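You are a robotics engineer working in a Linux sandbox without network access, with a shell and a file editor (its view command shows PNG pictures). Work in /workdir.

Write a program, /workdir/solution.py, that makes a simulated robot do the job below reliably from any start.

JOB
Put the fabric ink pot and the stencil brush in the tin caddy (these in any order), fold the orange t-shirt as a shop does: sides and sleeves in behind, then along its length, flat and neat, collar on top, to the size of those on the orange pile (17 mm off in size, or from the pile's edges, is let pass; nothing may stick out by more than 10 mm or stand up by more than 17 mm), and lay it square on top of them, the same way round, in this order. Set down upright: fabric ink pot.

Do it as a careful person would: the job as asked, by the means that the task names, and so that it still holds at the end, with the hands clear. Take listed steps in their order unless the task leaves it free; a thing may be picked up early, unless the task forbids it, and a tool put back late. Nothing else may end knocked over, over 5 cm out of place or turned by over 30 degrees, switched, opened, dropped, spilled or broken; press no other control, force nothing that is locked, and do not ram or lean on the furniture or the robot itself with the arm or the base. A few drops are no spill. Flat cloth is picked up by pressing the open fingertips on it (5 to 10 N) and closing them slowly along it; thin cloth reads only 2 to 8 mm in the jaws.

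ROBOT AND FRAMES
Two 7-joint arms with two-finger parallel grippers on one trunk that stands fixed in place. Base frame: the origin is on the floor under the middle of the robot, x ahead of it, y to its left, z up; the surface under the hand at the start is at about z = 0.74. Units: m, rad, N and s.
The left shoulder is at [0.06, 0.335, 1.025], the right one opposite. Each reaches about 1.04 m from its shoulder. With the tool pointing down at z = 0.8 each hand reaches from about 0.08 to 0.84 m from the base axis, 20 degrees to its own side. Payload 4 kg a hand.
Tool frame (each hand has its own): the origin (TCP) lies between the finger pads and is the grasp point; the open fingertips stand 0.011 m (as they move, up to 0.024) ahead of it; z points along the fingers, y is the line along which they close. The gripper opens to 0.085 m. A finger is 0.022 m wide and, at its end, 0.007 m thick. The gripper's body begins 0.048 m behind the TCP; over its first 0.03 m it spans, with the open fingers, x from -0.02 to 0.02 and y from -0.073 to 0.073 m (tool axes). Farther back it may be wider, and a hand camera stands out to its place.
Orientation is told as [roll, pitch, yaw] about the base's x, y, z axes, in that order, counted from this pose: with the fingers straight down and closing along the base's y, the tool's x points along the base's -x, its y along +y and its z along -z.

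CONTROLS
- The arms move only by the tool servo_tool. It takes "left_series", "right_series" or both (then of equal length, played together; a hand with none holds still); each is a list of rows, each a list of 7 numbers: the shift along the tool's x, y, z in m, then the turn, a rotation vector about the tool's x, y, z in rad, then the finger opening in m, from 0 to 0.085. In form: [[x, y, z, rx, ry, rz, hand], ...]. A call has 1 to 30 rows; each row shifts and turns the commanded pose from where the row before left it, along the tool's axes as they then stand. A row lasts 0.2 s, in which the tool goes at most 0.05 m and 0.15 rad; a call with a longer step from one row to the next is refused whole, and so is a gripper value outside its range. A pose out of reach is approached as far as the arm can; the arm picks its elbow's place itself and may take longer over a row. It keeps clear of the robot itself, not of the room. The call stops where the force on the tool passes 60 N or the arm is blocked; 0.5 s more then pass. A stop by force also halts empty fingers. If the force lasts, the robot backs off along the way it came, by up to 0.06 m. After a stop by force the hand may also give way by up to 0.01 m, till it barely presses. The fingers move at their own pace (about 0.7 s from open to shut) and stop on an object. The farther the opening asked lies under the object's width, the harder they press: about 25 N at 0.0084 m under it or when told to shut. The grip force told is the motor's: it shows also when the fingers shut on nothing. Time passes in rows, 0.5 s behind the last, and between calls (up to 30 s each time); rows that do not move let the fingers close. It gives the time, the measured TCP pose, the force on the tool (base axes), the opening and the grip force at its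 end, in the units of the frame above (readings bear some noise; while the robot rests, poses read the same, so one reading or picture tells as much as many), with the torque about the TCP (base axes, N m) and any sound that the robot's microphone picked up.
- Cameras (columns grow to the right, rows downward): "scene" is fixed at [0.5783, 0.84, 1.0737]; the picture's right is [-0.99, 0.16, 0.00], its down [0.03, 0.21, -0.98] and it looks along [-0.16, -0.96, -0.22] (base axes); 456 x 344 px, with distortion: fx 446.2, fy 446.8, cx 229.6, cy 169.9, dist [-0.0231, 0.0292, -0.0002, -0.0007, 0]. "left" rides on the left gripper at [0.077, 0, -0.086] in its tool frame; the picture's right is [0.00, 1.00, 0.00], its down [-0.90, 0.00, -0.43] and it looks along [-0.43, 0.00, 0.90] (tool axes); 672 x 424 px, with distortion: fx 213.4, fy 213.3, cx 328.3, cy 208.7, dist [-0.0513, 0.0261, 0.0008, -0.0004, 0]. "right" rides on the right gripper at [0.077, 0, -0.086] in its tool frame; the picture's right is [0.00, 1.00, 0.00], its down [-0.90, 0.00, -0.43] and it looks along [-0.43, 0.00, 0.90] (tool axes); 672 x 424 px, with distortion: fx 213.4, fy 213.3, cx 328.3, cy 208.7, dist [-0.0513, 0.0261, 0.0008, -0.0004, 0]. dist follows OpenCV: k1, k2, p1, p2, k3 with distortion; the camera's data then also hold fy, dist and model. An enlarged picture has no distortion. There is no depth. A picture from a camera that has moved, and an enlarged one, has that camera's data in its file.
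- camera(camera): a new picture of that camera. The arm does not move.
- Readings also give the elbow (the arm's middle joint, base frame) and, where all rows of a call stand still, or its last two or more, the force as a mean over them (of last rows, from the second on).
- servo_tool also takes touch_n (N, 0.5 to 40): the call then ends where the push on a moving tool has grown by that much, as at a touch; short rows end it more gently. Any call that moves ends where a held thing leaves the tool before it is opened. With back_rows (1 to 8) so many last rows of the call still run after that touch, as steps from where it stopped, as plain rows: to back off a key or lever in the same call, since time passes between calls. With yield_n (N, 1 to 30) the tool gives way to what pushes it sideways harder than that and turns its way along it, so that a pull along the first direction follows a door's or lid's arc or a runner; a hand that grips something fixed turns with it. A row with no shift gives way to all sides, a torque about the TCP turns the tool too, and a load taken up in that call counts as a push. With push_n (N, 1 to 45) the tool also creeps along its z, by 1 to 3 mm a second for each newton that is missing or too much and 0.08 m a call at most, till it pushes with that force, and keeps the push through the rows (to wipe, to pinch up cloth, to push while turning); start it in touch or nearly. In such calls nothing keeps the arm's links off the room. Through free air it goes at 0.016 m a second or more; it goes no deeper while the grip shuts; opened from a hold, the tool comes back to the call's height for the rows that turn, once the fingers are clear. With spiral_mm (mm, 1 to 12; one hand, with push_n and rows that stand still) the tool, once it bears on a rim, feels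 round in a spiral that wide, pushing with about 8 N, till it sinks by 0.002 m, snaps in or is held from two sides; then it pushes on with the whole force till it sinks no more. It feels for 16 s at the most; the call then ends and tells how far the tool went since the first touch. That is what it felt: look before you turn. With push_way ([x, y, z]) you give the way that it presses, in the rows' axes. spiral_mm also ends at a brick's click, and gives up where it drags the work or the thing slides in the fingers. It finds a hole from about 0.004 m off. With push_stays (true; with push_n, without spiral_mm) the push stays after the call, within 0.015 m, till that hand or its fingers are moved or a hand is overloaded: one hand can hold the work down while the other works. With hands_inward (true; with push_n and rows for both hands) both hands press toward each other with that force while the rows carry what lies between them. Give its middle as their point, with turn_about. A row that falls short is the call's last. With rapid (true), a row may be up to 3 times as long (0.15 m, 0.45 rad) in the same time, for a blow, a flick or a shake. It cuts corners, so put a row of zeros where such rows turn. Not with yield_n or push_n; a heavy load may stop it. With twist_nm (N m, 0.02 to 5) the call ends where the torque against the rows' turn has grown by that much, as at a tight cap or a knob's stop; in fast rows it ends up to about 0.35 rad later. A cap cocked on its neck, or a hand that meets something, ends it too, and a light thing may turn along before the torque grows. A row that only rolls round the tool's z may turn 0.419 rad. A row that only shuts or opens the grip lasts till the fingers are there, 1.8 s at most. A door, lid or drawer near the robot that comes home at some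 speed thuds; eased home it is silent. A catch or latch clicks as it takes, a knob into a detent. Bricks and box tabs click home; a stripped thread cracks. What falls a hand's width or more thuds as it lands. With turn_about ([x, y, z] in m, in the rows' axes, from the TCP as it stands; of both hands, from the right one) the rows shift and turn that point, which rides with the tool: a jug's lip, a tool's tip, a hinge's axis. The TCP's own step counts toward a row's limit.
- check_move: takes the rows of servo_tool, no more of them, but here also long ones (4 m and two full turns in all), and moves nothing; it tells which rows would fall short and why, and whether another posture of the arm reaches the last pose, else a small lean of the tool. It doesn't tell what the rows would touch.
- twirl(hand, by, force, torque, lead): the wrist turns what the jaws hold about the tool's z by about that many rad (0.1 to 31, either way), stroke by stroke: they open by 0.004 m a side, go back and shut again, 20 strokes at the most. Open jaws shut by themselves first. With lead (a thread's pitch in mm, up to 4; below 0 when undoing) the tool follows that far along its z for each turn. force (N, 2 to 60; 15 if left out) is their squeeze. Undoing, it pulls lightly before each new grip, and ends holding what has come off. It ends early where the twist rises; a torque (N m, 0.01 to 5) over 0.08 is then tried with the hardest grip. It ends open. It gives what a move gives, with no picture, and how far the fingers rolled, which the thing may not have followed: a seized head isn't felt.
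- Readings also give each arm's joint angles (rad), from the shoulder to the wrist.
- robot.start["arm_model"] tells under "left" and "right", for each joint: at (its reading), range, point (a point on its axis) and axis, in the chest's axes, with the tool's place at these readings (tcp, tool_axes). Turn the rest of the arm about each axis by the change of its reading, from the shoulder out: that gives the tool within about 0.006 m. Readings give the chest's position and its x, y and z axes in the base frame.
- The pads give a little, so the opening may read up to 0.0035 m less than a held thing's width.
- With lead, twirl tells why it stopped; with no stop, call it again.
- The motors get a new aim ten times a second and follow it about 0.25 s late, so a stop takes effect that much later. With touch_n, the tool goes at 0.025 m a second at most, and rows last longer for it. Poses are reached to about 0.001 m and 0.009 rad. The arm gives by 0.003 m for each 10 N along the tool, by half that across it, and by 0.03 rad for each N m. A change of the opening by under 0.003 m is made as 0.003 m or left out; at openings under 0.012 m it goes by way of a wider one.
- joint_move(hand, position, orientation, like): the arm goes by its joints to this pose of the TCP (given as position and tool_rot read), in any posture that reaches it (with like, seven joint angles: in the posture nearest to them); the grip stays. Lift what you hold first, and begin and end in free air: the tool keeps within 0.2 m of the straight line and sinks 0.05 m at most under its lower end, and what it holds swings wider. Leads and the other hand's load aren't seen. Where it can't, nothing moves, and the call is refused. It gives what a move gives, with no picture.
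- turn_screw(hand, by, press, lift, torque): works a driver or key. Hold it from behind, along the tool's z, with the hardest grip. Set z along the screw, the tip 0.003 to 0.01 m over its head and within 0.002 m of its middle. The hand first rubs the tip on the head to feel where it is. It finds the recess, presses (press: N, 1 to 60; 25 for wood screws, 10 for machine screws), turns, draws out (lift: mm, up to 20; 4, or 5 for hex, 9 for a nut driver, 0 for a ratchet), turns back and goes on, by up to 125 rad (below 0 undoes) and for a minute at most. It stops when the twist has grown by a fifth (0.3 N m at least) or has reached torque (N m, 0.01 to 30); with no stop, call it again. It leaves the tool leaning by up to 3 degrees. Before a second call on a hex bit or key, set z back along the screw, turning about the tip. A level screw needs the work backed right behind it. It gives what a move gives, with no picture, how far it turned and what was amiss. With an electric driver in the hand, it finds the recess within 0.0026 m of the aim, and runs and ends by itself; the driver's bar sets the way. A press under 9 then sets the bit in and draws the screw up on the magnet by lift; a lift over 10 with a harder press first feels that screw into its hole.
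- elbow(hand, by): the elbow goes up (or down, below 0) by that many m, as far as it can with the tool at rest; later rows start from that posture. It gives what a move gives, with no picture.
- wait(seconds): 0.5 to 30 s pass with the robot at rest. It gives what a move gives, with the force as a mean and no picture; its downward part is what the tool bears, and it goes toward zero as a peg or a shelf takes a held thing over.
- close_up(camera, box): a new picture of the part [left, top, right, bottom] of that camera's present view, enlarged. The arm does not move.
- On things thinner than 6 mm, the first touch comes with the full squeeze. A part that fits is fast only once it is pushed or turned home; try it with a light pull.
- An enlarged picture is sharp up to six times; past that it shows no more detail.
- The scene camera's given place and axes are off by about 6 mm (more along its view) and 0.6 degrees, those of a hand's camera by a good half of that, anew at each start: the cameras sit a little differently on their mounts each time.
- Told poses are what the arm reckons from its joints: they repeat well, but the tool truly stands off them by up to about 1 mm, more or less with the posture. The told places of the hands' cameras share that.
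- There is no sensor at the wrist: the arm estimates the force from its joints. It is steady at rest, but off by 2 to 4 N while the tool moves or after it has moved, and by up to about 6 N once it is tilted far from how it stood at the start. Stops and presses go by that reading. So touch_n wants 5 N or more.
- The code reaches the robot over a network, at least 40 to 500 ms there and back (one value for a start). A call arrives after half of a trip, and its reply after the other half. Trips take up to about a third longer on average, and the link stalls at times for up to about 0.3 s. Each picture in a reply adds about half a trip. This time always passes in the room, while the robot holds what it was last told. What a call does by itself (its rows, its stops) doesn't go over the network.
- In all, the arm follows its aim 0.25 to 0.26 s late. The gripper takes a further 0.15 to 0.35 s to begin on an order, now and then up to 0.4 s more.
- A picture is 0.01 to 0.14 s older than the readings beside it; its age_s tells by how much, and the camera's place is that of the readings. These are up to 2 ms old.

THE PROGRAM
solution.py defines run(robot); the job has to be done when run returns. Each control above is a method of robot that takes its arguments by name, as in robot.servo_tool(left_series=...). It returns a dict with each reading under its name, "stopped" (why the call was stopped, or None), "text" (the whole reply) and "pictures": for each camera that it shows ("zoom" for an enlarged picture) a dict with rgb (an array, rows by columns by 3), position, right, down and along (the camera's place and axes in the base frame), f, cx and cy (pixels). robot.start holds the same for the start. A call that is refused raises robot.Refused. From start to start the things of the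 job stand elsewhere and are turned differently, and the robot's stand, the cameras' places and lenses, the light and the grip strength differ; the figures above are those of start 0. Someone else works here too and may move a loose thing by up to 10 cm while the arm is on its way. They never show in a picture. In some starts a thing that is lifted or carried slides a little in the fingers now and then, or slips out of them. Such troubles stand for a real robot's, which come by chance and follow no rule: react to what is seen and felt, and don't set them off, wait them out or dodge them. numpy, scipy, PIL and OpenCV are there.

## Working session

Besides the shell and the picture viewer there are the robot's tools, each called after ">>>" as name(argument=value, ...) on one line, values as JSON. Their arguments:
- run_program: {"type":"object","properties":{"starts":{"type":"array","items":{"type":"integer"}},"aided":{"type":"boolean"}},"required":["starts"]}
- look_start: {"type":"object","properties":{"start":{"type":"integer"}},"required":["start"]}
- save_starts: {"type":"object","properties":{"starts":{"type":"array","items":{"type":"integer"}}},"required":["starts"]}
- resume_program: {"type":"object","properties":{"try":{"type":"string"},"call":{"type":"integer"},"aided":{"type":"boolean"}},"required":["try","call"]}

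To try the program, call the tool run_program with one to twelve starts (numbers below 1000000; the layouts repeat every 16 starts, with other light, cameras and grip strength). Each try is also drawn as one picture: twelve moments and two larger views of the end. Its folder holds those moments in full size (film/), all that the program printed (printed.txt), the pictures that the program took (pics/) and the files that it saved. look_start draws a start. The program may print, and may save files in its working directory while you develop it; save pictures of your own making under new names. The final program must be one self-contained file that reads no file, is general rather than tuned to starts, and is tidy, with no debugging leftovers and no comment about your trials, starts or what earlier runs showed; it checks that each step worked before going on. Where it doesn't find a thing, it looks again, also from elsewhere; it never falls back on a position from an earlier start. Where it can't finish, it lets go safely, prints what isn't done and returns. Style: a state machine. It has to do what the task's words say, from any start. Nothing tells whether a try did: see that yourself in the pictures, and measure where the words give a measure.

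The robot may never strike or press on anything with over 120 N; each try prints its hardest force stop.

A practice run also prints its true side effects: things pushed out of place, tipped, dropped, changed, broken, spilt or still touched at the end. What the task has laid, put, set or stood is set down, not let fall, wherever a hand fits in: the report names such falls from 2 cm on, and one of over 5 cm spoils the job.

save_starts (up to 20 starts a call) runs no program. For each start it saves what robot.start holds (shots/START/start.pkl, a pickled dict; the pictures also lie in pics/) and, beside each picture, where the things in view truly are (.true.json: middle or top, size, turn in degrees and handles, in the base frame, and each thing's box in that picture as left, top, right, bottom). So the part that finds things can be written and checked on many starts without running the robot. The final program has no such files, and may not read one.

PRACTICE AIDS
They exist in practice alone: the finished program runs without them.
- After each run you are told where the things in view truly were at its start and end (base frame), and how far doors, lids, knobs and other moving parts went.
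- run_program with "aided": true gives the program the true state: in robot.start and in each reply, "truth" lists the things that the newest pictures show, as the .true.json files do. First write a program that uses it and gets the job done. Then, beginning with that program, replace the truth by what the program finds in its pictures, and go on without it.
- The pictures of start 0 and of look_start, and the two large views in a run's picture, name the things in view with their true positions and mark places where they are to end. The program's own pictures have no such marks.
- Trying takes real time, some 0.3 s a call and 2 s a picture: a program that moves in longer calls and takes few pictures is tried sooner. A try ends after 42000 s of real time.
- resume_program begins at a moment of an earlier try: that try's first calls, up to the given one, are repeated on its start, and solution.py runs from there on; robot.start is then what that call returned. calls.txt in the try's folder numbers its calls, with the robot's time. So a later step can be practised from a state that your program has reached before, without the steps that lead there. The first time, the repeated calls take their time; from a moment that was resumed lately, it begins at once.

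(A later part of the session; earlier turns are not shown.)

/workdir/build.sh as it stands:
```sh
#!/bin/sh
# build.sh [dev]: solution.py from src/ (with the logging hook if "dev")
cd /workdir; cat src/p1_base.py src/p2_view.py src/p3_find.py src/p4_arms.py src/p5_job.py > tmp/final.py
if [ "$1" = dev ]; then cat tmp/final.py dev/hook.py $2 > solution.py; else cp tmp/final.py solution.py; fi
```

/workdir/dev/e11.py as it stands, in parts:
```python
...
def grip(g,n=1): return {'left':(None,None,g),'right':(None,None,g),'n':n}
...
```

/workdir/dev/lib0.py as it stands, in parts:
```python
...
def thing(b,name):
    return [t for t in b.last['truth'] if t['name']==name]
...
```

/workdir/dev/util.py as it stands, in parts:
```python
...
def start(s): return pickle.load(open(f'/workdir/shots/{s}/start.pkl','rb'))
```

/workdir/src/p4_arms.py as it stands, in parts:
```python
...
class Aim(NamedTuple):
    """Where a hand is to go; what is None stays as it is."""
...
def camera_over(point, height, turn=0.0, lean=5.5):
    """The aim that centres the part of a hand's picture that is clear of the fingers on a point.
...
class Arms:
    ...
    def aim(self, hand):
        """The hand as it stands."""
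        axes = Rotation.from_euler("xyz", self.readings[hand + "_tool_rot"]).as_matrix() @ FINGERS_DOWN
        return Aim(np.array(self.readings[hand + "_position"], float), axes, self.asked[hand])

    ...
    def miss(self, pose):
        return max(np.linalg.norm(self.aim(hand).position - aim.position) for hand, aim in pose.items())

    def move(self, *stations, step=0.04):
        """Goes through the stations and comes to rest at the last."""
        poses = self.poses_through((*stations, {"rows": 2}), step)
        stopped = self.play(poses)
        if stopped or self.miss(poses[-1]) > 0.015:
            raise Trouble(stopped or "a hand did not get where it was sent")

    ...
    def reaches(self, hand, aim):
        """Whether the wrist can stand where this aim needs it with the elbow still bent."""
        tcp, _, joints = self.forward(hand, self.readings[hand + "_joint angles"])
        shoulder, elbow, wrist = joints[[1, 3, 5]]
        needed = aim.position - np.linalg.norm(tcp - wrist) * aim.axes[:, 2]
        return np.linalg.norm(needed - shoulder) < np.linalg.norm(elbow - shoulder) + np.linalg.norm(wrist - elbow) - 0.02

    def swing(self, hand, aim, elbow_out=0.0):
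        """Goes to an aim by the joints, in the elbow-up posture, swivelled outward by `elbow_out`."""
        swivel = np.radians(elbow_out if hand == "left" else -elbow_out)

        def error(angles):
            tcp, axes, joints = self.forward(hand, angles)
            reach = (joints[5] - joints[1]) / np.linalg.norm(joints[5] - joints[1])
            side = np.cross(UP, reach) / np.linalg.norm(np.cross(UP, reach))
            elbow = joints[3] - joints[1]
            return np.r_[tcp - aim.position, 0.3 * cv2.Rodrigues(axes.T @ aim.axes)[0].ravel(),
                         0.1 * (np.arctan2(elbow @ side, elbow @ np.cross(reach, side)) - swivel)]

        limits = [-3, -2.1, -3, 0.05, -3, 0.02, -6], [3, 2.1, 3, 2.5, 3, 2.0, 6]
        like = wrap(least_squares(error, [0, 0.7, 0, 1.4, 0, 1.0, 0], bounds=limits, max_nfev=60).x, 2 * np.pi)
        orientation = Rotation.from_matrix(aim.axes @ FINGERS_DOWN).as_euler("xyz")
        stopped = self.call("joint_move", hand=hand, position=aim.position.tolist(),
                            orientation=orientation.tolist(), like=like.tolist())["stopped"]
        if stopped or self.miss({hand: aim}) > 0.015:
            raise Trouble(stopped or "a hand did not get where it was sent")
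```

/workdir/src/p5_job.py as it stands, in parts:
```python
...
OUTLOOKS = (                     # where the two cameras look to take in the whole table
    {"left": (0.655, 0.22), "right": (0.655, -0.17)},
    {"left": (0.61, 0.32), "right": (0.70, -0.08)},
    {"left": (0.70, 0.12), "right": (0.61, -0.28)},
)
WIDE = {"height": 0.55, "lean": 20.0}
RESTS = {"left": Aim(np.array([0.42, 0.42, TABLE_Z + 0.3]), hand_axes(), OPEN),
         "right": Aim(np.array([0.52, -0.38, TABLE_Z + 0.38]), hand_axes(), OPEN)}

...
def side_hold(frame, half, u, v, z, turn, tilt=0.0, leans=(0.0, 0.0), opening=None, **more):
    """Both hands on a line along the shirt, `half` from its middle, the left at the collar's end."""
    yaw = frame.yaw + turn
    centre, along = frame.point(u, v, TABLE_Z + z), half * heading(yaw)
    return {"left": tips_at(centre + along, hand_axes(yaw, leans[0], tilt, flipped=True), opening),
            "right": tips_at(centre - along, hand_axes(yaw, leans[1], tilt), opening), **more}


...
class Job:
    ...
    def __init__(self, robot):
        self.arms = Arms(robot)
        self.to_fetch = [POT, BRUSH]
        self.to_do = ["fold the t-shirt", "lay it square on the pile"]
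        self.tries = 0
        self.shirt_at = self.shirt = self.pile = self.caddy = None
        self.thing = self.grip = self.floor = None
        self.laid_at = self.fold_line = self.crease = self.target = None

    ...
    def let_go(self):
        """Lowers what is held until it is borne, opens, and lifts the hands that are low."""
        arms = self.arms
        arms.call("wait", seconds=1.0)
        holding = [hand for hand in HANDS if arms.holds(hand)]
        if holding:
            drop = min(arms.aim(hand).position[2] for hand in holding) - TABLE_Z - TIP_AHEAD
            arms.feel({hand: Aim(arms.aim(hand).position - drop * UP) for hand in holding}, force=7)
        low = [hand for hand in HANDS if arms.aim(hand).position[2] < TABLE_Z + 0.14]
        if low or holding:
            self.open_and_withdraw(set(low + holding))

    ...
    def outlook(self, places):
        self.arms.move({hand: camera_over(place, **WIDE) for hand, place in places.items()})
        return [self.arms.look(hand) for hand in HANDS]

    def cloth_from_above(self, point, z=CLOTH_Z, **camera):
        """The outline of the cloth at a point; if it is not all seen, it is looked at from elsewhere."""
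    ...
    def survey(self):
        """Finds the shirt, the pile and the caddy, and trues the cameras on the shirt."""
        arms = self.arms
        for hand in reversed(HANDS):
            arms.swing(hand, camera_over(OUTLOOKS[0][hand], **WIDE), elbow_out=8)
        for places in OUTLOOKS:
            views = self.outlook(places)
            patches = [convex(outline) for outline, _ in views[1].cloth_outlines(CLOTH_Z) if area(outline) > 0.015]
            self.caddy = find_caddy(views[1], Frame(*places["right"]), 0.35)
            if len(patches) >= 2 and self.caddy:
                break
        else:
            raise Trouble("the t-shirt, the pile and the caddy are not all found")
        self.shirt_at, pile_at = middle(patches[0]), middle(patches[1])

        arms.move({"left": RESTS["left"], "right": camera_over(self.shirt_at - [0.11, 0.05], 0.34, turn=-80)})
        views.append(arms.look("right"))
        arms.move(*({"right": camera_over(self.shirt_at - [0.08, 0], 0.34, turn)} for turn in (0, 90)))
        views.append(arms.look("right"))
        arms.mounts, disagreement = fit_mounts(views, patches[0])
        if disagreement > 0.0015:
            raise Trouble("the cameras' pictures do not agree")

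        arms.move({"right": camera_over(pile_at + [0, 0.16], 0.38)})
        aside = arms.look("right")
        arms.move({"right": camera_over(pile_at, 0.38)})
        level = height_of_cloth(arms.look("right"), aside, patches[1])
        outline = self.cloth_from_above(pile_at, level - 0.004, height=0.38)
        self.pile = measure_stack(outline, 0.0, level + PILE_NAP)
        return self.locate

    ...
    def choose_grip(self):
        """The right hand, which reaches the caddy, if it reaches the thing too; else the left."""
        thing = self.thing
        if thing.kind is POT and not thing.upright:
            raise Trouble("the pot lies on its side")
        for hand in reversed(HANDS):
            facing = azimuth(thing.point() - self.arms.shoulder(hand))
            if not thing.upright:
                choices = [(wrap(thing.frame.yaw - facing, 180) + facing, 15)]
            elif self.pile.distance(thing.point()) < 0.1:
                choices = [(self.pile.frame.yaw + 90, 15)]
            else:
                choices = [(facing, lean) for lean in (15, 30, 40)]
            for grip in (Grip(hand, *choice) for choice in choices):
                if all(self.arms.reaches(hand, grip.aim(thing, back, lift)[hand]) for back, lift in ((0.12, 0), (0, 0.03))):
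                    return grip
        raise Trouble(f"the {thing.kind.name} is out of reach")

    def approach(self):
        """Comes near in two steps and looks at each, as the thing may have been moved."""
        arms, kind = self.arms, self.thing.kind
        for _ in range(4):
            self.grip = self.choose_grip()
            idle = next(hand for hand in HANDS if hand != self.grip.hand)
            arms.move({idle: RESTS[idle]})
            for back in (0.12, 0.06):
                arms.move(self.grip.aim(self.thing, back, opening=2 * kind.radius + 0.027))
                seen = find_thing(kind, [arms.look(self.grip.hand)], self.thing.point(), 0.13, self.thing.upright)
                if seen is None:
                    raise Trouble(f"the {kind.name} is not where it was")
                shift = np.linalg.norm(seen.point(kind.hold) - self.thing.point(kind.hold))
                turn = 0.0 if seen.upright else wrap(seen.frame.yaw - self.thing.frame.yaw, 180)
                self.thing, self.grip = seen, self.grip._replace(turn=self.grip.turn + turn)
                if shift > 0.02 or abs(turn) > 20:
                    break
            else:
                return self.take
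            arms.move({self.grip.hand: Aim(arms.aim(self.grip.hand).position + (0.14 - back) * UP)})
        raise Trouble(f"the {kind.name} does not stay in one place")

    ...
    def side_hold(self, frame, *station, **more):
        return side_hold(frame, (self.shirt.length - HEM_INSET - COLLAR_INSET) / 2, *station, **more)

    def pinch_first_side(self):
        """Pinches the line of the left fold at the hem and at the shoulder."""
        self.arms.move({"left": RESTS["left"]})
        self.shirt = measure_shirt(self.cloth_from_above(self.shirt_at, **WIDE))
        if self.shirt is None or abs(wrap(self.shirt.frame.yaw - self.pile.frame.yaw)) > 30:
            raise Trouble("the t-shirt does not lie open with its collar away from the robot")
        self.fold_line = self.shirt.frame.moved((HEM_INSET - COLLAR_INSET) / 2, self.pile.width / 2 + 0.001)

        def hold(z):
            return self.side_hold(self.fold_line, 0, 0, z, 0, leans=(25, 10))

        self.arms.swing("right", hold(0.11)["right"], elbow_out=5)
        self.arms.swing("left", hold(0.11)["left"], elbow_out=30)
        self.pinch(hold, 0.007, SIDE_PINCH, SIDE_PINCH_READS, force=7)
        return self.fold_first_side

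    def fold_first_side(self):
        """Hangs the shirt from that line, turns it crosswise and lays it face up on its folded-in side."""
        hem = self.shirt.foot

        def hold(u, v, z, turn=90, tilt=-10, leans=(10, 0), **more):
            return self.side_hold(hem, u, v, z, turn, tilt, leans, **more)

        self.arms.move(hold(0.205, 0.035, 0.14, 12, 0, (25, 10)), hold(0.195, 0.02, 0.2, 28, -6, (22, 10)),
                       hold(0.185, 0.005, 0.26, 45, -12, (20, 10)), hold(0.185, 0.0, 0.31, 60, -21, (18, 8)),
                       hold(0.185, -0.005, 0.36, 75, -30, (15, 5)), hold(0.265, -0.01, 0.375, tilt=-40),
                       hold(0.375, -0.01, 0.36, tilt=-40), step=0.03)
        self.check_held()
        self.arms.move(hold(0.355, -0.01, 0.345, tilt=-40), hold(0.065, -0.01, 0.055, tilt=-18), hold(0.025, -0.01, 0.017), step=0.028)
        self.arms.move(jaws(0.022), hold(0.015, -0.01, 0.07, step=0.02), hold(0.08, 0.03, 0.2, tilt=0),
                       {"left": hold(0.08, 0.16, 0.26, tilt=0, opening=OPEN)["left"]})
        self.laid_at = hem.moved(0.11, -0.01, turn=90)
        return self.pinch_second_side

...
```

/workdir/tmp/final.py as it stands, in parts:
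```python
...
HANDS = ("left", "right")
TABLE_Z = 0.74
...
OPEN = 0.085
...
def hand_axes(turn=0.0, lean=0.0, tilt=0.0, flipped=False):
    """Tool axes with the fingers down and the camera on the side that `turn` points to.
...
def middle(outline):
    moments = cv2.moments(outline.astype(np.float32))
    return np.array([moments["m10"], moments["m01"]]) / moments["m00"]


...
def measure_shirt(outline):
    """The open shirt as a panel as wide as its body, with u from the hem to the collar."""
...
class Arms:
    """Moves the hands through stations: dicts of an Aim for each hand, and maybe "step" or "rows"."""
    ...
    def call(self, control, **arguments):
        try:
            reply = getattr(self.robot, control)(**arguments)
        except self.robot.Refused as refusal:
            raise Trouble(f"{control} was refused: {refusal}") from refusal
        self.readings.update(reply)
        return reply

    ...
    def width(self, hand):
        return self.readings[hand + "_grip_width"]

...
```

```bash
cd /workdir; python3 - <<'E'
import re
p='src/p5_job.py'; s=open(p).read()
def rep(a,b):
    global s
    assert s.count(a)==1,(a,s.count(a)); s=s.replace(a,b)
rep('''WIDE = {"height": 0.55, "lean": 20.0}
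RESTS = {"left": Aim(np.array([0.42, 0.42, TABLE_Z + 0.3]), hand_axes(), OPEN),
         "right": Aim(np.array([0.52, -0.38, TABLE_Z + 0.38]), hand_axes(), OPEN)}''','''RESTS = {"left": Aim(np.array([0.53, 0.48, TABLE_Z + 0.3]), hand_axes(), OPEN),
         "right": Aim(np.array([0.55, -0.3, TABLE_Z + 0.35]), hand_axes(), OPEN)}''')
rep('''    {"left": (0.61, 0.32), "right": (0.70, -0.08)},
    {"left": (0.70, 0.12), "right": (0.61, -0.28)},''','''    {"left": (0.62, 0.32), "right": (0.70, -0.1)},
    {"left": (0.70, 0.14), "right": (0.62, -0.26)},''')
rep('''        self.arms.move({hand: camera_over(place, **WIDE) for hand, place in places.items()})
''','''        for hand in reversed(HANDS):
            self.arms.swing(hand, camera_over(places[hand], 0.53, lean=12))
''')
rep('''        for hand in reversed(HANDS):
            arms.swing(hand, camera_over(OUTLOOKS[0][hand], **WIDE), elbow_out=8)
''','')
rep('''        self.shirt_at, pile_at = middle(patches[0]), middle(patches[1])
''','''        self.shirt_at, pile_at = ((patch.min(0) + patch.max(0)) / 2 for patch in patches[:2])
''')
rep('''        arms.move({"left": RESTS["left"], "right": camera_over(self.shirt_at - [0.11, 0.05], 0.34, turn=-80)})
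''','''        arms.swing("left", RESTS["left"])
        arms.move({"right": camera_over(self.shirt_at - [0.1, 0.05], 0.34, turn=-80)})
''')
rep('''        arms.move({"right": camera_over(pile_at + [0, 0.16], 0.38)})
''','''        arms.swing("right", camera_over(pile_at + [0, 0.16], 0.38))
''')
rep('''            arms.move({idle: RESTS[idle]})
            for back in (0.12, 0.06):
''','''            arms.swing(idle, RESTS[idle])
            arms.swing(self.grip.hand, self.grip.aim(self.thing, 0.14)[self.grip.hand])
            for back in (0.12, 0.06):
''')
rep('''for back, lift in ((0.12, 0), (0, 0.03))''','''for back, lift in ((0.14, 0), (0, 0.03))''')
rep('''        self.arms.move({"left": RESTS["left"]})
        self.shirt = measure_shirt(self.cloth_from_above(self.shirt_at, **WIDE))
''','''        arms = self.arms
        arms.swing("left", RESTS["left"])
        point, camera = self.shirt_at - [0, 0.06], {"height": 0.55, "lean": 15}
        arms.swing("right", camera_over(point, **camera))
        self.shirt = measure_shirt(self.cloth_from_above(point, **camera))
''')
rep('''            return self.side_hold(self.fold_line, 0, 0, z, 0, leans=(25, 10))

        self.arms.swing("right", hold(0.11)["right"], elbow_out=5)
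        self.arms.swing("left", hold(0.11)["left"], elbow_out=30)
''','''            return self.side_hold(self.fold_line, 0, 0, z, 0, leans=(25 + self.more_lean, 10 + self.more_lean))

        while self.more_lean < 10 and not arms.reaches("left", hold(0.11)["left"]):
            self.more_lean += 5
        arms.swing("right", RESTS["right"])
        arms.swing("left", hold(0.11)["left"], elbow_out=30)
        arms.swing("right", hold(0.11)["right"], elbow_out=5)
''')
rep('''        self.tries = 0
        self.shirt_at''','''        self.tries = self.more_lean = 0
        self.shirt_at''')
rep('''        self.arms.move(hold(0.205, 0.035, 0.14, 12, 0, (25, 10)), hold(0.195, 0.02, 0.2, 28, -6, (22, 10)),
                       hold(0.185, 0.005, 0.26, 45, -12, (20, 10)), hold(0.185, 0.0, 0.31, 60, -21, (18, 8)),
                       hold(0.185, -0.005, 0.36, 75, -30, (15, 5)), hold(0.265, -0.01, 0.375, tilt=-40),
                       hold(0.375, -0.01, 0.36, tilt=-40), step=0.03)
''','''        rising = [hold(*station, np.add(leans, self.more_lean)) for *station, leans in (
            (0.205, 0.035, 0.14, 12, 0, (25, 10)), (0.195, 0.02, 0.2, 28, -6, (22, 10)),
            (0.185, 0.005, 0.26, 45, -12, (20, 10)), (0.185, 0.0, 0.31, 60, -21, (18, 8)),
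            (0.185, -0.005, 0.36, 75, -30, (15, 5)))]
        self.arms.move(*rising, hold(0.265, -0.01, 0.375, tilt=-40), hold(0.375, -0.01, 0.36, tilt=-40), step=0.03)
''')
open(p,'w').write(s)
p='src/p4_arms.py'; s=open(p).read()
rep('''        swivel = np.radians(''','''        if self.miss({hand: aim}) < 0.002:
            return
        swivel = np.radians(''')
rep('''        return np.linalg.norm(needed - shoulder) < np.linalg.norm(elbow - shoulder) + np.linalg.norm(wrist - elbow) - 0.02''','''        return np.linalg.norm(needed - shoulder) < np.linalg.norm(elbow - shoulder) + np.linalg.norm(wrist - elbow) - 0.03''')
open(p,'w').write(s)
E
./build.sh; python3 dev/offline.py 0 5 13 8 2>&1 | grep -v -E "pinch_middle.*armgrip=0.08|lay_on|release"
```

```text
  hang_over_pile t=201 grip=0.016 step=0.508 | l [ 0.4  1.2 -1.4  0.9  1.2  0.7  0.6] r [-0.2  0.3 -0.1  1.6  0.   0.6 -1.5]
layout 0 t=217 ['r90/15', 'r51/15']
  fold_first_sid t=145 rq6=0.145 | l [ 0.5  0.7 -0.3  1.9  0.7  0.6  0.2] r [ 0.1  0.6 -0.1  2.2  0.6  0.2  0.8]
  hang_over_pile t=200 grip=0.016 step=0.354 | l [ 0.5  1.2 -1.4  0.6  1.2  0.8  0.7] r [-0.3  0.3 -0.1  1.6 -0.1  0.7 -1.3]
layout 5 t=216 ['r90/15', 'r47/15']
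  carry_across   t=105 armgrip=0.056 | l [ 1.   1.2  0.3  0.8 -0.2  1.  -0.3] r [ 0.1  0.4  0.   1.2 -0.   1.5 -0.1]
  set_down       t=106 armgrip=0.058 | l [ 1.   1.2  0.3  0.8 -0.2  0.9 -0.3] r [ 0.1  0.4  0.   1.2 -0.   1.5 -0.1]
  set_down       t=108 armgrip=0.070 | l [ 1.   1.2  0.3  0.8 -0.2  0.9 -0.3] r [ 0.1  0.4  0.   1.2 -0.   1.5 -0.1]
  set_down       t=110 armgrip=0.060 | l [ 1.   1.   0.3  0.9 -0.2  1.1 -0.4] r [ 0.1  0.4  0.   1.2 -0.   1.5 -0.1]
  locate         t=112 armgrip=0.032 | l [ 1.   1.   0.3  0.9 -0.2  1.1 -0.4] r [ 0.4  0.3  0.   1.1  0.1  1.5 -0.4]
  locate         t=115 arm=0.141 armgrip=0.010 grip=0.010 | l [ 0.3  0.2  0.   1.2  0.   1.5 -0.3] r [ 0.4  0.3  0.   1.1  0.1  1.5 -0.4]
  set_down       t=141 wall=-0.502 | l [-0.3  0.5  0.   1.3 -0.   1.4  0.3] r [-0.3  1.  -0.6  0.9  0.4  1.1  0.6]
  pinch_first_si t=163 arm=0.156 | l [ 0.2  1.2 -0.5  0.6  0.8  1.   2.5] r [ 0.8  0.7 -0.1  1.4  0.4  0.9 -1.1]
  hang_over_pile t=232 grip=0.016 step=0.418 | l [ 0.4  1.3 -1.4  0.6  1.2  0.8  0.9] r [-0.1  0.4 -0.   1.5  0.   0.7 -1.5]
layout 13 t=248 ['r90/15', 'l-17/15', 'r-25/15']
  survey         t=10 wall=-0.504 | l [ 0.2  0.3 -0.4  1.4  0.1  1.5  2.5] r [ 0.4  0.3  0.   1.1  0.1  1.5 -0.4]
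  locate         t=117 arm=0.147 armgrip=0.030 grip=0.008 | l [ 0.3  0.2  0.   1.2  0.   1.5 -0.3] r [ 0.4  0.3  0.   1.1  0.1  1.5 -0.4]
  carry_to_caddy t=138 wall=-0.535 | l [-0.3  0.5  0.   1.3 -0.   1.4  0.3] r [-0.4  1.  -0.7  1.2  0.5  0.9  0.4]
  set_down       t=141 wall=-0.538 | l [-0.3  0.5  0.   1.3 -0.   1.4  0.3] r [-0.4  1.1 -0.6  1.2  0.5  0.8  0.4]
  set_down       t=142 wall=-0.538 | l [-0.3  0.5  0.   1.3 -0.   1.4  0.3] r [-0.4  1.1 -0.6  1.2  0.5  0.8  0.4]
  set_down       t=144 wall=-0.546 | l [-0.3  0.5  0.   1.3 -0.   1.4  0.3] r [-0.5  0.9 -0.7  1.2  0.5  1.   0.5]
  check_caddy    t=146 wall=-0.533 | l [-0.3  0.5  0.   1.3 -0.   1.4  0.3] r [-0.3  0.8 -0.5  1.1  0.4  1.2 -0.2]
  hang_over_pile t=236 grip=0.016 step=0.508 | l [ 0.4  1.2 -1.4  0.9  1.3  0.7  0.6] r [-0.2  0.3 -0.   1.6  0.   0.6 -1.5]
layout 8 t=252 ['r90/15', 'l-43/15', 'r-25/15']
```

```bash
cd /workdir; cat > dev/ed.py <<'E'
class Ed:
    def __init__(s,p): s.p='/workdir/src/'+p; s.s=open(s.p).read()
    def __call__(s,a,b):
        assert s.s.count(a)==1,(a,s.s.count(a)); s.s=s.s.replace(a,b); open(s.p,'w').write(s.s); return s
base,view,find,arms,job=(Ed(p) for p in('p1_base.py','p2_view.py','p3_find.py','p4_arms.py','p5_job.py'))
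E
PYTHONPATH=dev python3 - <<'E'
from ed import *
job('np.array([0.55, -0.3, TABLE_Z + 0.35])','np.array([0.6, -0.37, TABLE_Z + 0.38])')
job('''        for hand in reversed(HANDS):
            self.arms.swing(hand, camera_over''','''        for hand in sorted(HANDS, key=lambda hand: self.arms.aim(hand).position[2]):
            self.arms.swing(hand, camera_over''')
job('''self.grip.aim(self.thing, 0.14)[self.grip.hand])''','''self.grip.aim(self.thing, 0.14)[self.grip.hand], -20 if idle == "left" else 0)''')
job('''arms.swing(idle, RESTS[idle])''','''arms.swing(idle, RESTS[idle], elbow_out=-5)''')
E
./build.sh; python3 dev/offline.py 0 1 2 3 4 5 6 7 8 9 10 11 12 13 14 15 2>&1 | grep -v -E "pinch_middle.*armgrip=0.08|lay_on|release|hang_over"
```

```text
layout 0 t=221 ['r90/15', 'r51/15']
layout 1 t=222 ['r90/15', 'r49/30']
layout 2 t=221 ['r90/15', 'r50/15']
layout 3 t=256 ['r90/15', 'l-47/15', 'r-25/15']
layout 4 t=222 ['r90/15', 'r53/15']
  fold_first_sid t=149 rq6=0.145 | l [ 0.5  0.7 -0.3  1.9  0.7  0.6  0.2] r [ 0.1  0.6 -0.1  2.2  0.6  0.2  0.8]
layout 5 t=220 ['r90/15', 'r47/15']
layout 6 t=224 ['r90/15', 'r48/30']
  survey         t=10 wall=-0.500 | l [ 0.   0.6 -0.6  1.4  0.3  1.3  2.5] r [ 0.4  0.3  0.   1.1  0.1  1.5 -0.4]
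layout 7 t=223 ['r90/15', 'r46/15']
  survey         t=10 wall=-0.504 | l [ 0.2  0.3 -0.4  1.4  0.1  1.5  2.5] r [ 0.4  0.3  0.   1.1  0.1  1.5 -0.4]
layout 8 t=255 ['r90/15', 'l-43/15', 'r-25/15']
layout 9 t=256 ['r90/15', 'l-83/15', 'r-25/15']
  fold_first_sid t=150 rq6=0.145 | l [ 0.5  0.7 -0.3  1.9  0.7  0.6  0.2] r [ 0.1  0.6 -0.1  2.2  0.6  0.2  0.8]
layout 10 t=221 ['r90/15', 'r50/15']
layout 11 t=221 ['r90/15', 'r49/15']
layout 12 t=256 ['r90/15', 'l-72/15', 'r-25/15']
  pinch_first_si t=167 arm=0.156 | l [ 0.2  1.2 -0.5  0.6  0.8  1.   2.5] r [ 0.8  0.7 -0.1  1.4  0.4  0.9 -1.1]
layout 13 t=252 ['r90/15', 'l-17/15', 'r-25/15']
layout 14 t=251 ['r90/15', 'l-27/15', 'r-25/15']
  survey         t=10 wall=-0.496 | l [-0.   0.3 -0.6  1.5  0.2  1.4  2.5] r [ 0.4  0.3  0.   1.1  0.1  1.5 -0.4]
layout 15 t=253 ['r90/15', 'l-26/15', 'r-25/15']
```

```bash
cd /workdir; cat > dev/hook.py <<'E'


# ======================= dev hook
import time as _t, pickle as _pk
_T0=_t.time(); _N=[0]; STOP_AT=None; SHOTS=True
def LOG(*a): open('log.txt','a').write(' '.join(map(str,a))+'\n')
np.set_printoptions(precision=4,suppress=True,linewidth=200)
_call=Arms.call
def _logged(s,control,**k):
    _N[0]+=1
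    try: r=_call(s,control,**k)
    except Trouble as e: LOG('   REFUSED',e); raise
    d=s.readings; hs=[h for h in HANDS if h+'_series' in k or k.get('hand')==h]
    LOG(f"  [{_N[0]}] t={d['clock']:.1f} {control} {k.get('camera','')}",{a:k[a] for a in('touch_n','push_n') if a in k} or '',(r.get('stopped') or '')[:100])
    for h in hs: LOG('      ',h[0],np.round(d[h+'_position'],4),'F',d[h+'_wrist_force'],'w',d[h+'_grip_width'],'el',np.round(d[h+'_elbow'],2),'q',np.round(d[h+'_joint angles'],1))
    for l in r['text'].split('\n'):
        if 'reach' in l or 'sound' in l or 'short' in l: LOG('       !!',l[:200])
    return r
Arms.call=_logged
def TRUE(job,name,top=False):
    L=[t for t in job.arms.readings.get('truth') or [] if t['name']==name]
    return L[0] if L else None
def ZOOM(job,lo,hi,cam='scene'):
    p=job.arms.robot.start['pictures'][cam]; d=np.array([[x,y,z] for x in(lo[0],hi[0]) for y in(lo[1],hi[1]) for z in(lo[2],hi[2])])-p['position']; z=d@p['along']
    u=p['f']*(d@p['right'])/z+p['cx']; v=p['f']*(d@p['down'])/z+p['cy']; H,W=p['rgb'].shape[:2]
    job.arms.call('close_up',camera=cam,box=[int(max(0,u.min()-10)),int(max(0,v.min()-10)),int(min(W,u.max()+10)),int(min(H,v.max()+10))])
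def _fmt(x):
    if isinstance(x,Frame): return f'({x.x:.4f},{x.y:.4f},{x.yaw:.1f})'
    if isinstance(x,Panel): return f'{_fmt(x.frame)} {x.length:.4f}x{x.width:.4f} top {x.top:.3f}'
    if isinstance(x,Thing): return f'{x.kind.name} {_fmt(x.frame)} up={x.upright}'
    return str(x)
def _spy(name):
    f=globals()[name]
    def g(*a,**k):
        r=f(*a,**k); LOG('    =',name,_fmt(r)); return r
    globals()[name]=g
for _n in ('measure_shirt','measure_strip','measure_stack','find_caddy','find_thing','height_of_cloth','fit_mounts'): _spy(_n)
def SHIRT(job,tag):
    t=TRUE(job,'orange t-shirt')
    if t: LOG('    TRUTH',tag,{k:t[k] for k in('corners','top_z','own_corners','neck') if k in t})
def _wrap(name):
    f=getattr(Job,name)
    def g(s):
        LOG(f'STATE {name} call={_N[0]} real={_t.time()-_T0:.0f}')
        if name==STOP_AT: return None
        if name=='take':
            t=TRUE(s,s.thing.kind.name); LOG('    TAKE',_fmt(s.thing),s.grip,t and (t['centre'],t['yaw']))
        if SHOTS and name in('lay_on_pile','inspect'):
            c=s.pile.frame.point(z=0.74)
            ZOOM(s,c+([0,-0.1,0.02] if name=='lay_on_pile' else [-0.15,-0.13,0]),c+([0.25,0.1,0.3] if name=='lay_on_pile' else [0.15,0.13,0.11]))
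        r=f(s)
        if name in('pinch_first_side','pinch_second_side','pinch_middle'): LOG('    PINCH',name,s.arms.width('left'),s.arms.width('right'))
        if name in('pinch_second_side','pinch_middle','inspect'): SHIRT(s,name)
        return r
    g.__name__=name; setattr(Job,name,g)
for _n in STATES if 'STATES' in globals() else ('survey locate approach take carry_across carry_to_caddy set_down check_caddy next_thing pinch_first_side fold_first_side pinch_second_side fold_second_side pinch_middle hang_over_pile lay_on_pile release inspect').split(): _wrap(_n)
E
./build.sh dev; python3 -c "import solution"
```

```text
(no output)
```

>>> run_program(starts=[0,1,3,5,8,9,10,13], aided=true)

```text
start 0: the program ran to its end; ended at 257 s after 93 calls; force stops 0; side effects: none; picture: runs/015_start0/film.png
truly, at the start (base frame, m): fabric ink pot middle [0.51, -0.214, 0.766], turned -98.0 degrees; tin caddy top [0.735, -0.365, 0.743], turned -90.0 degrees; stencil brush middle [0.545, 0.254, 0.787], turned -113.0 degrees; orange t-shirt middle [0.646, -0.005, 0.742], its own corners (two of the hem, then the upper outer ends) [[0.415, 0.161, 0.742], [0.415, -0.172, 0.742], [0.761, -0.258, 0.743], [0.761, 0.247, 0.743]], the middle of its top edge [0.849, -0.005, 0.742], 100% lying open; folded orange t-shirt middle [0.536, -0.36, 0.771], turned -89.0 degrees; folded orange t-shirt middle [0.535, -0.368, 0.75], turned -91.0 degrees; tin caddy middle [0.735, -0.365, 0.755], turned -90.0 degrees
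truly, at the end (base frame, m): fabric ink pot middle [0.756, -0.397, 0.77], turned 171.0 degrees; tin caddy top [0.735, -0.365, 0.743], turned -90.0 degrees; stencil brush middle [0.76, -0.325, 0.791], turned -164.0 degrees; orange t-shirt middle [0.521, -0.365, 0.797], its own corners (two of the hem, then the upper outer ends) [[0.595, -0.319, 0.786], [0.584, -0.401, 0.791], [0.584, -0.333, 0.798], [0.558, -0.378, 0.793]], the middle of its top edge [0.638, -0.37, 0.791], 29% lying open; folded orange t-shirt middle [0.536, -0.36, 0.771], turned -89.0 degrees; folded orange t-shirt middle [0.535, -0.368, 0.75], turned -91.0 degrees; tin caddy middle [0.735, -0.365, 0.755], turned -90.0 degrees
The job is done.

start 1: the program ran to its end; ended at 263 s after 93 calls; force stops 0; side effects: none; picture: runs/015_start1/film.png
truly, at the start (base frame, m): fabric ink pot middle [0.573, -0.209, 0.766], turned -89.0 degrees; tin caddy top [0.735, -0.365, 0.743], turned -90.0 degrees; stencil brush middle [0.595, 0.273, 0.787], turned -57.0 degrees; orange t-shirt middle [0.646, -0.005, 0.742], its own corners (two of the hem, then the upper outer ends) [[0.415, 0.161, 0.742], [0.415, -0.172, 0.742], [0.761, -0.258, 0.743], [0.761, 0.247, 0.743]], the middle of its top edge [0.849, -0.005, 0.742], 100% lying open; folded orange t-shirt middle [0.536, -0.36, 0.771], turned -89.0 degrees; folded orange t-shirt middle [0.535, -0.368, 0.75], turned -91.0 degrees; checked napkin middle [0.607, 0.469, 0.76], its own corners [[0.706, 0.527, 0.741], [0.653, 0.406, 0.741], [0.652, 0.416, 0.756], [0.493, 0.545, 0.741]], 28% lying open; tin caddy middle [0.735, -0.365, 0.755], turned -90.0 degrees
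truly, at the end (base frame, m): fabric ink pot middle [0.756, -0.394, 0.77], turned 180.0 degrees; tin caddy top [0.735, -0.365, 0.743], turned -90.0 degrees; stencil brush middle [0.757, -0.324, 0.791], turned -104.0 degrees; orange t-shirt middle [0.519, -0.358, 0.796], its own corners (two of the hem, then the upper outer ends) [[0.604, -0.305, 0.788], [0.588, -0.388, 0.789], [0.57, -0.328, 0.802], [0.555, -0.366, 0.795]], the middle of its top edge [0.641, -0.363, 0.783], 32% lying open; folded orange t-shirt middle [0.536, -0.36, 0.771], turned -89.0 degrees; folded orange t-shirt middle [0.535, -0.368, 0.75], turned -91.0 degrees; tin caddy middle [0.735, -0.365, 0.755], turned -90.0 degrees
The job is done.

start 3: the program ran to its end; ended at 280 s after 110 calls; force stops 0; side effects: none; picture: runs/015_start3/film.png
truly, at the start (base frame, m): fabric ink pot middle [0.559, -0.208, 0.766], turned -77.0 degrees; tin caddy top [0.735, -0.365, 0.743], turned -90.0 degrees; stencil brush middle [0.562, 0.296, 0.752], turned 133.0 degrees; orange t-shirt middle [0.646, -0.005, 0.742], its own corners (two of the hem, then the upper outer ends) [[0.415, 0.162, 0.742], [0.415, -0.171, 0.742], [0.761, -0.257, 0.743], [0.761, 0.247, 0.743]], the middle of its top edge [0.849, -0.005, 0.742], 100% lying open; folded orange t-shirt middle [0.536, -0.36, 0.771], turned -89.0 degrees; folded orange t-shirt middle [0.535, -0.368, 0.75], turned -91.0 degrees; tin caddy middle [0.735, -0.365, 0.755], turned -90.0 degrees; checked napkin middle [0.607, 0.469, 0.76], its own corners [[0.706, 0.527, 0.741], [0.652, 0.406, 0.741], [0.652, 0.416, 0.756], [0.493, 0.545, 0.741]], 28% lying open
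truly, at the end (base frame, m): fabric ink pot middle [0.763, -0.401, 0.77], turned -166.0 degrees; tin caddy top [0.735, -0.365, 0.743], turned -90.0 degrees; stencil brush middle [0.735, -0.33, 0.756], turned -50.0 degrees; orange t-shirt middle [0.528, -0.358, 0.795], its own corners (two of the hem, then the upper outer ends) [[0.609, -0.277, 0.791], [0.599, -0.397, 0.794], [0.588, -0.335, 0.787], [0.572, -0.352, 0.787]], the middle of its top edge [0.65, -0.352, 0.782], 33% lying open; folded orange t-shirt middle [0.536, -0.36, 0.771], turned -89.0 degrees; folded orange t-shirt middle [0.535, -0.368, 0.75], turned -91.0 degrees; tin caddy middle [0.735, -0.365, 0.755], turned -90.0 degrees
The job is done.

start 5: the program ran to its end; ended at 242 s after 94 calls; force stops 0; side effects: none; picture: runs/015_start5/film.png
truly, at the start (base frame, m): fabric ink pot middle [0.499, -0.257, 0.766], turned -91.0 degrees; tin caddy top [0.735, -0.415, 0.743], turned -90.0 degrees; stencil brush middle [0.542, 0.18, 0.787], turned -120.0 degrees; orange t-shirt middle [0.646, -0.055, 0.742], its own corners (two of the hem, then the upper outer ends) [[0.415, 0.111, 0.742], [0.415, -0.222, 0.742], [0.761, -0.308, 0.743], [0.761, 0.197, 0.743]], the middle of its top edge [0.849, -0.055, 0.742], 100% lying open; folded orange t-shirt middle [0.536, -0.41, 0.771], turned -89.0 degrees; folded orange t-shirt middle [0.535, -0.418, 0.75], turned -91.0 degrees; tin caddy middle [0.735, -0.415, 0.755], turned -90.0 degrees
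truly, at the end (base frame, m): fabric ink pot middle [0.756, -0.446, 0.77], turned 177.0 degrees; tin caddy top [0.735, -0.415, 0.743], turned -90.0 degrees; stencil brush middle [0.762, -0.375, 0.791], turned -167.0 degrees; orange t-shirt middle [0.523, -0.404, 0.796], its own corners (two of the hem, then the upper outer ends) [[0.583, -0.33, 0.787], [0.588, -0.446, 0.79], [0.596, -0.397, 0.788], [0.568, -0.399, 0.793]], the middle of its top edge [0.644, -0.388, 0.783], 32% lying open; folded orange t-shirt middle [0.536, -0.41, 0.771], turned -89.0 degrees; folded orange t-shirt middle [0.535, -0.418, 0.75], turned -91.0 degrees; tin caddy middle [0.735, -0.415, 0.755], turned -90.0 degrees
inspect: the t-shirt stands out over the pile
Not done: lay it square on the pile.

start 8: the program ran to its end; ended at 320 s after 113 calls; force stops 0; side effects: none; picture: runs/015_start8/film.png
truly, at the start (base frame, m): fabric ink pot middle [0.526, -0.217, 0.766], turned -81.0 degrees; tin caddy top [0.735, -0.365, 0.743], turned -90.0 degrees; stencil brush middle [0.608, 0.306, 0.752], turned 137.0 degrees; orange t-shirt middle [0.646, -0.005, 0.742], its own corners (two of the hem, then the upper outer ends) [[0.415, 0.161, 0.742], [0.415, -0.172, 0.742], [0.761, -0.258, 0.743], [0.761, 0.247, 0.743]], the middle of its top edge [0.849, -0.005, 0.742], 100% lying open; folded orange t-shirt middle [0.53, -0.359, 0.771], turned -90.0 degrees; folded orange t-shirt middle [0.528, -0.368, 0.75], turned -93.0 degrees; tin caddy middle [0.735, -0.365, 0.755], turned -90.0 degrees
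truly, at the end (base frame, m): fabric ink pot middle [0.759, -0.401, 0.77], turned -171.0 degrees; tin caddy top [0.735, -0.365, 0.743], turned -90.0 degrees; stencil brush middle [0.735, -0.329, 0.756], turned 128.0 degrees; orange t-shirt middle [0.507, -0.361, 0.796], its own corners (two of the hem, then the upper outer ends) [[0.59, -0.3, 0.785], [0.586, -0.407, 0.787], [0.577, -0.323, 0.796], [0.543, -0.36, 0.797]], the middle of its top edge [0.617, -0.341, 0.783], 28% lying open; folded orange t-shirt middle [0.53, -0.359, 0.771], turned -90.0 degrees; folded orange t-shirt middle [0.528, -0.368, 0.75], turned -93.0 degrees; tin caddy middle [0.735, -0.365, 0.755], turned -90.0 degrees; checked napkin middle [0.607, 0.469, 0.76], its own corners [[0.706, 0.527, 0.741], [0.653, 0.406, 0.741], [0.652, 0.416, 0.756], [0.493, 0.545, 0.741]], 28% lying open
The job is done.

start 9: the program ran to its end; ended at 291 s after 113 calls; force stops 0; side effects: none; picture: runs/015_start9/film.png
truly, at the start (base frame, m): fabric ink pot middle [0.559, -0.206, 0.766], turned -86.0 degrees; tin caddy top [0.735, -0.365, 0.743], turned -90.0 degrees; stencil brush middle [0.61, 0.287, 0.752], turned -83.0 degrees; orange t-shirt middle [0.646, -0.005, 0.742], its own corners (two of the hem, then the upper outer ends) [[0.415, 0.161, 0.742], [0.415, -0.172, 0.742], [0.761, -0.258, 0.743], [0.761, 0.247, 0.743]], the middle of its top edge [0.849, -0.005, 0.742], 100% lying open; folded orange t-shirt middle [0.536, -0.36, 0.771], turned -89.0 degrees; folded orange t-shirt middle [0.535, -0.368, 0.75], turned -91.0 degrees
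truly, at the end (base frame, m): fabric ink pot middle [0.754, -0.403, 0.77], turned -180.0 degrees; tin caddy top [0.735, -0.365, 0.743], turned -90.0 degrees; stencil brush middle [0.735, -0.332, 0.756], turned -53.0 degrees; orange t-shirt middle [0.515, -0.366, 0.797], its own corners (two of the hem, then the upper outer ends) [[0.598, -0.308, 0.789], [0.571, -0.417, 0.791], [0.571, -0.339, 0.809], [0.552, -0.358, 0.789]], the middle of its top edge [0.637, -0.36, 0.783], 31% lying open; folded orange t-shirt middle [0.536, -0.36, 0.771], turned -89.0 degrees; folded orange t-shirt middle [0.535, -0.368, 0.75], turned -91.0 degrees; tin caddy middle [0.735, -0.365, 0.755], turned -90.0 degrees
The job is done.

start 10: the program ran to its end; ended at 284 s after 97 calls; force stops 0; side effects: none; picture: runs/015_start10/film.png
truly, at the start (base frame, m): fabric ink pot middle [0.493, -0.269, 0.766], turned -91.0 degrees; tin caddy top [0.735, -0.415, 0.743], turned -90.0 degrees; stencil brush middle [0.478, 0.168, 0.787], turned -58.0 degrees; orange t-shirt middle [0.646, -0.055, 0.742], its own corners (two of the hem, then the upper outer ends) [[0.415, 0.112, 0.742], [0.415, -0.221, 0.742], [0.761, -0.307, 0.743], [0.761, 0.197, 0.743]], the middle of its top edge [0.849, -0.055, 0.742], 100% lying open; folded orange t-shirt middle [0.536, -0.41, 0.771], turned -89.0 degrees; folded orange t-shirt middle [0.535, -0.418, 0.75], turned -91.0 degrees; tin caddy middle [0.735, -0.415, 0.755], turned -90.0 degrees
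truly, at the end (base frame, m): fabric ink pot middle [0.753, -0.449, 0.77], turned -179.0 degrees; tin caddy top [0.735, -0.415, 0.743], turned -90.0 degrees; stencil brush middle [0.761, -0.379, 0.791], turned -108.0 degrees; orange t-shirt middle [0.513, -0.402, 0.793], its own corners (two of the hem, then the upper outer ends) [[0.592, -0.333, 0.791], [0.595, -0.456, 0.788], [0.587, -0.41, 0.789], [0.548, -0.394, 0.787]], the middle of its top edge [0.631, -0.387, 0.783], 33% lying open; folded orange t-shirt middle [0.536, -0.41, 0.771], turned -89.0 degrees; folded orange t-shirt middle [0.535, -0.418, 0.75], turned -91.0 degrees; tin caddy middle [0.735, -0.415, 0.755], turned -90.0 degrees; checked napkin middle [0.607, 0.419, 0.76], its own corners [[0.706, 0.477, 0.741], [0.652, 0.356, 0.741], [0.652, 0.366, 0.756], [0.493, 0.495, 0.741]], 28% lying open
inspect: the t-shirt stands out over the pile
Not done: lay it square on the pile.

start 13: the program ran to its end; ended at 269 s after 110 calls; force stops 0; side effects: none; picture: runs/015_start13/film.png
truly, at the start (base frame, m): fabric ink pot middle [0.578, -0.208, 0.766], turned -85.0 degrees; tin caddy top [0.785, -0.365, 0.743], turned -90.0 degrees; stencil brush middle [0.535, 0.266, 0.752], turned -17.0 degrees; orange t-shirt middle [0.696, -0.005, 0.742], its own corners (two of the hem, then the upper outer ends) [[0.465, 0.162, 0.742], [0.465, -0.171, 0.742], [0.811, -0.257, 0.743], [0.811, 0.247, 0.743]], the middle of its top edge [0.899, -0.005, 0.742], 100% lying open; folded orange t-shirt middle [0.586, -0.36, 0.771], turned -89.0 degrees; folded orange t-shirt middle [0.585, -0.368, 0.75], turned -91.0 degrees; checked napkin middle [0.657, 0.469, 0.76], its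 own corners [[0.756, 0.527, 0.741], [0.702, 0.406, 0.741], [0.702, 0.416, 0.756], [0.543, 0.545, 0.741]], 28% lying open
truly, at the end (base frame, m): fabric ink pot middle [0.805, -0.402, 0.77], turned -180.0 degrees; tin caddy top [0.785, -0.365, 0.743], turned -90.0 degrees; stencil brush middle [0.784, -0.331, 0.756], turned -51.0 degrees; orange t-shirt middle [0.576, -0.359, 0.795], its own corners (two of the hem, then the upper outer ends) [[0.666, -0.297, 0.789], [0.649, -0.399, 0.787], [0.642, -0.342, 0.8], [0.617, -0.354, 0.787]], the middle of its top edge [0.69, -0.357, 0.783], 32% lying open; folded orange t-shirt middle [0.586, -0.36, 0.771], turned -89.0 degrees; folded orange t-shirt middle [0.585, -0.368, 0.75], turned -91.0 degrees; tin caddy middle [0.785, -0.365, 0.755], turned -90.0 degrees
The job is done.
```

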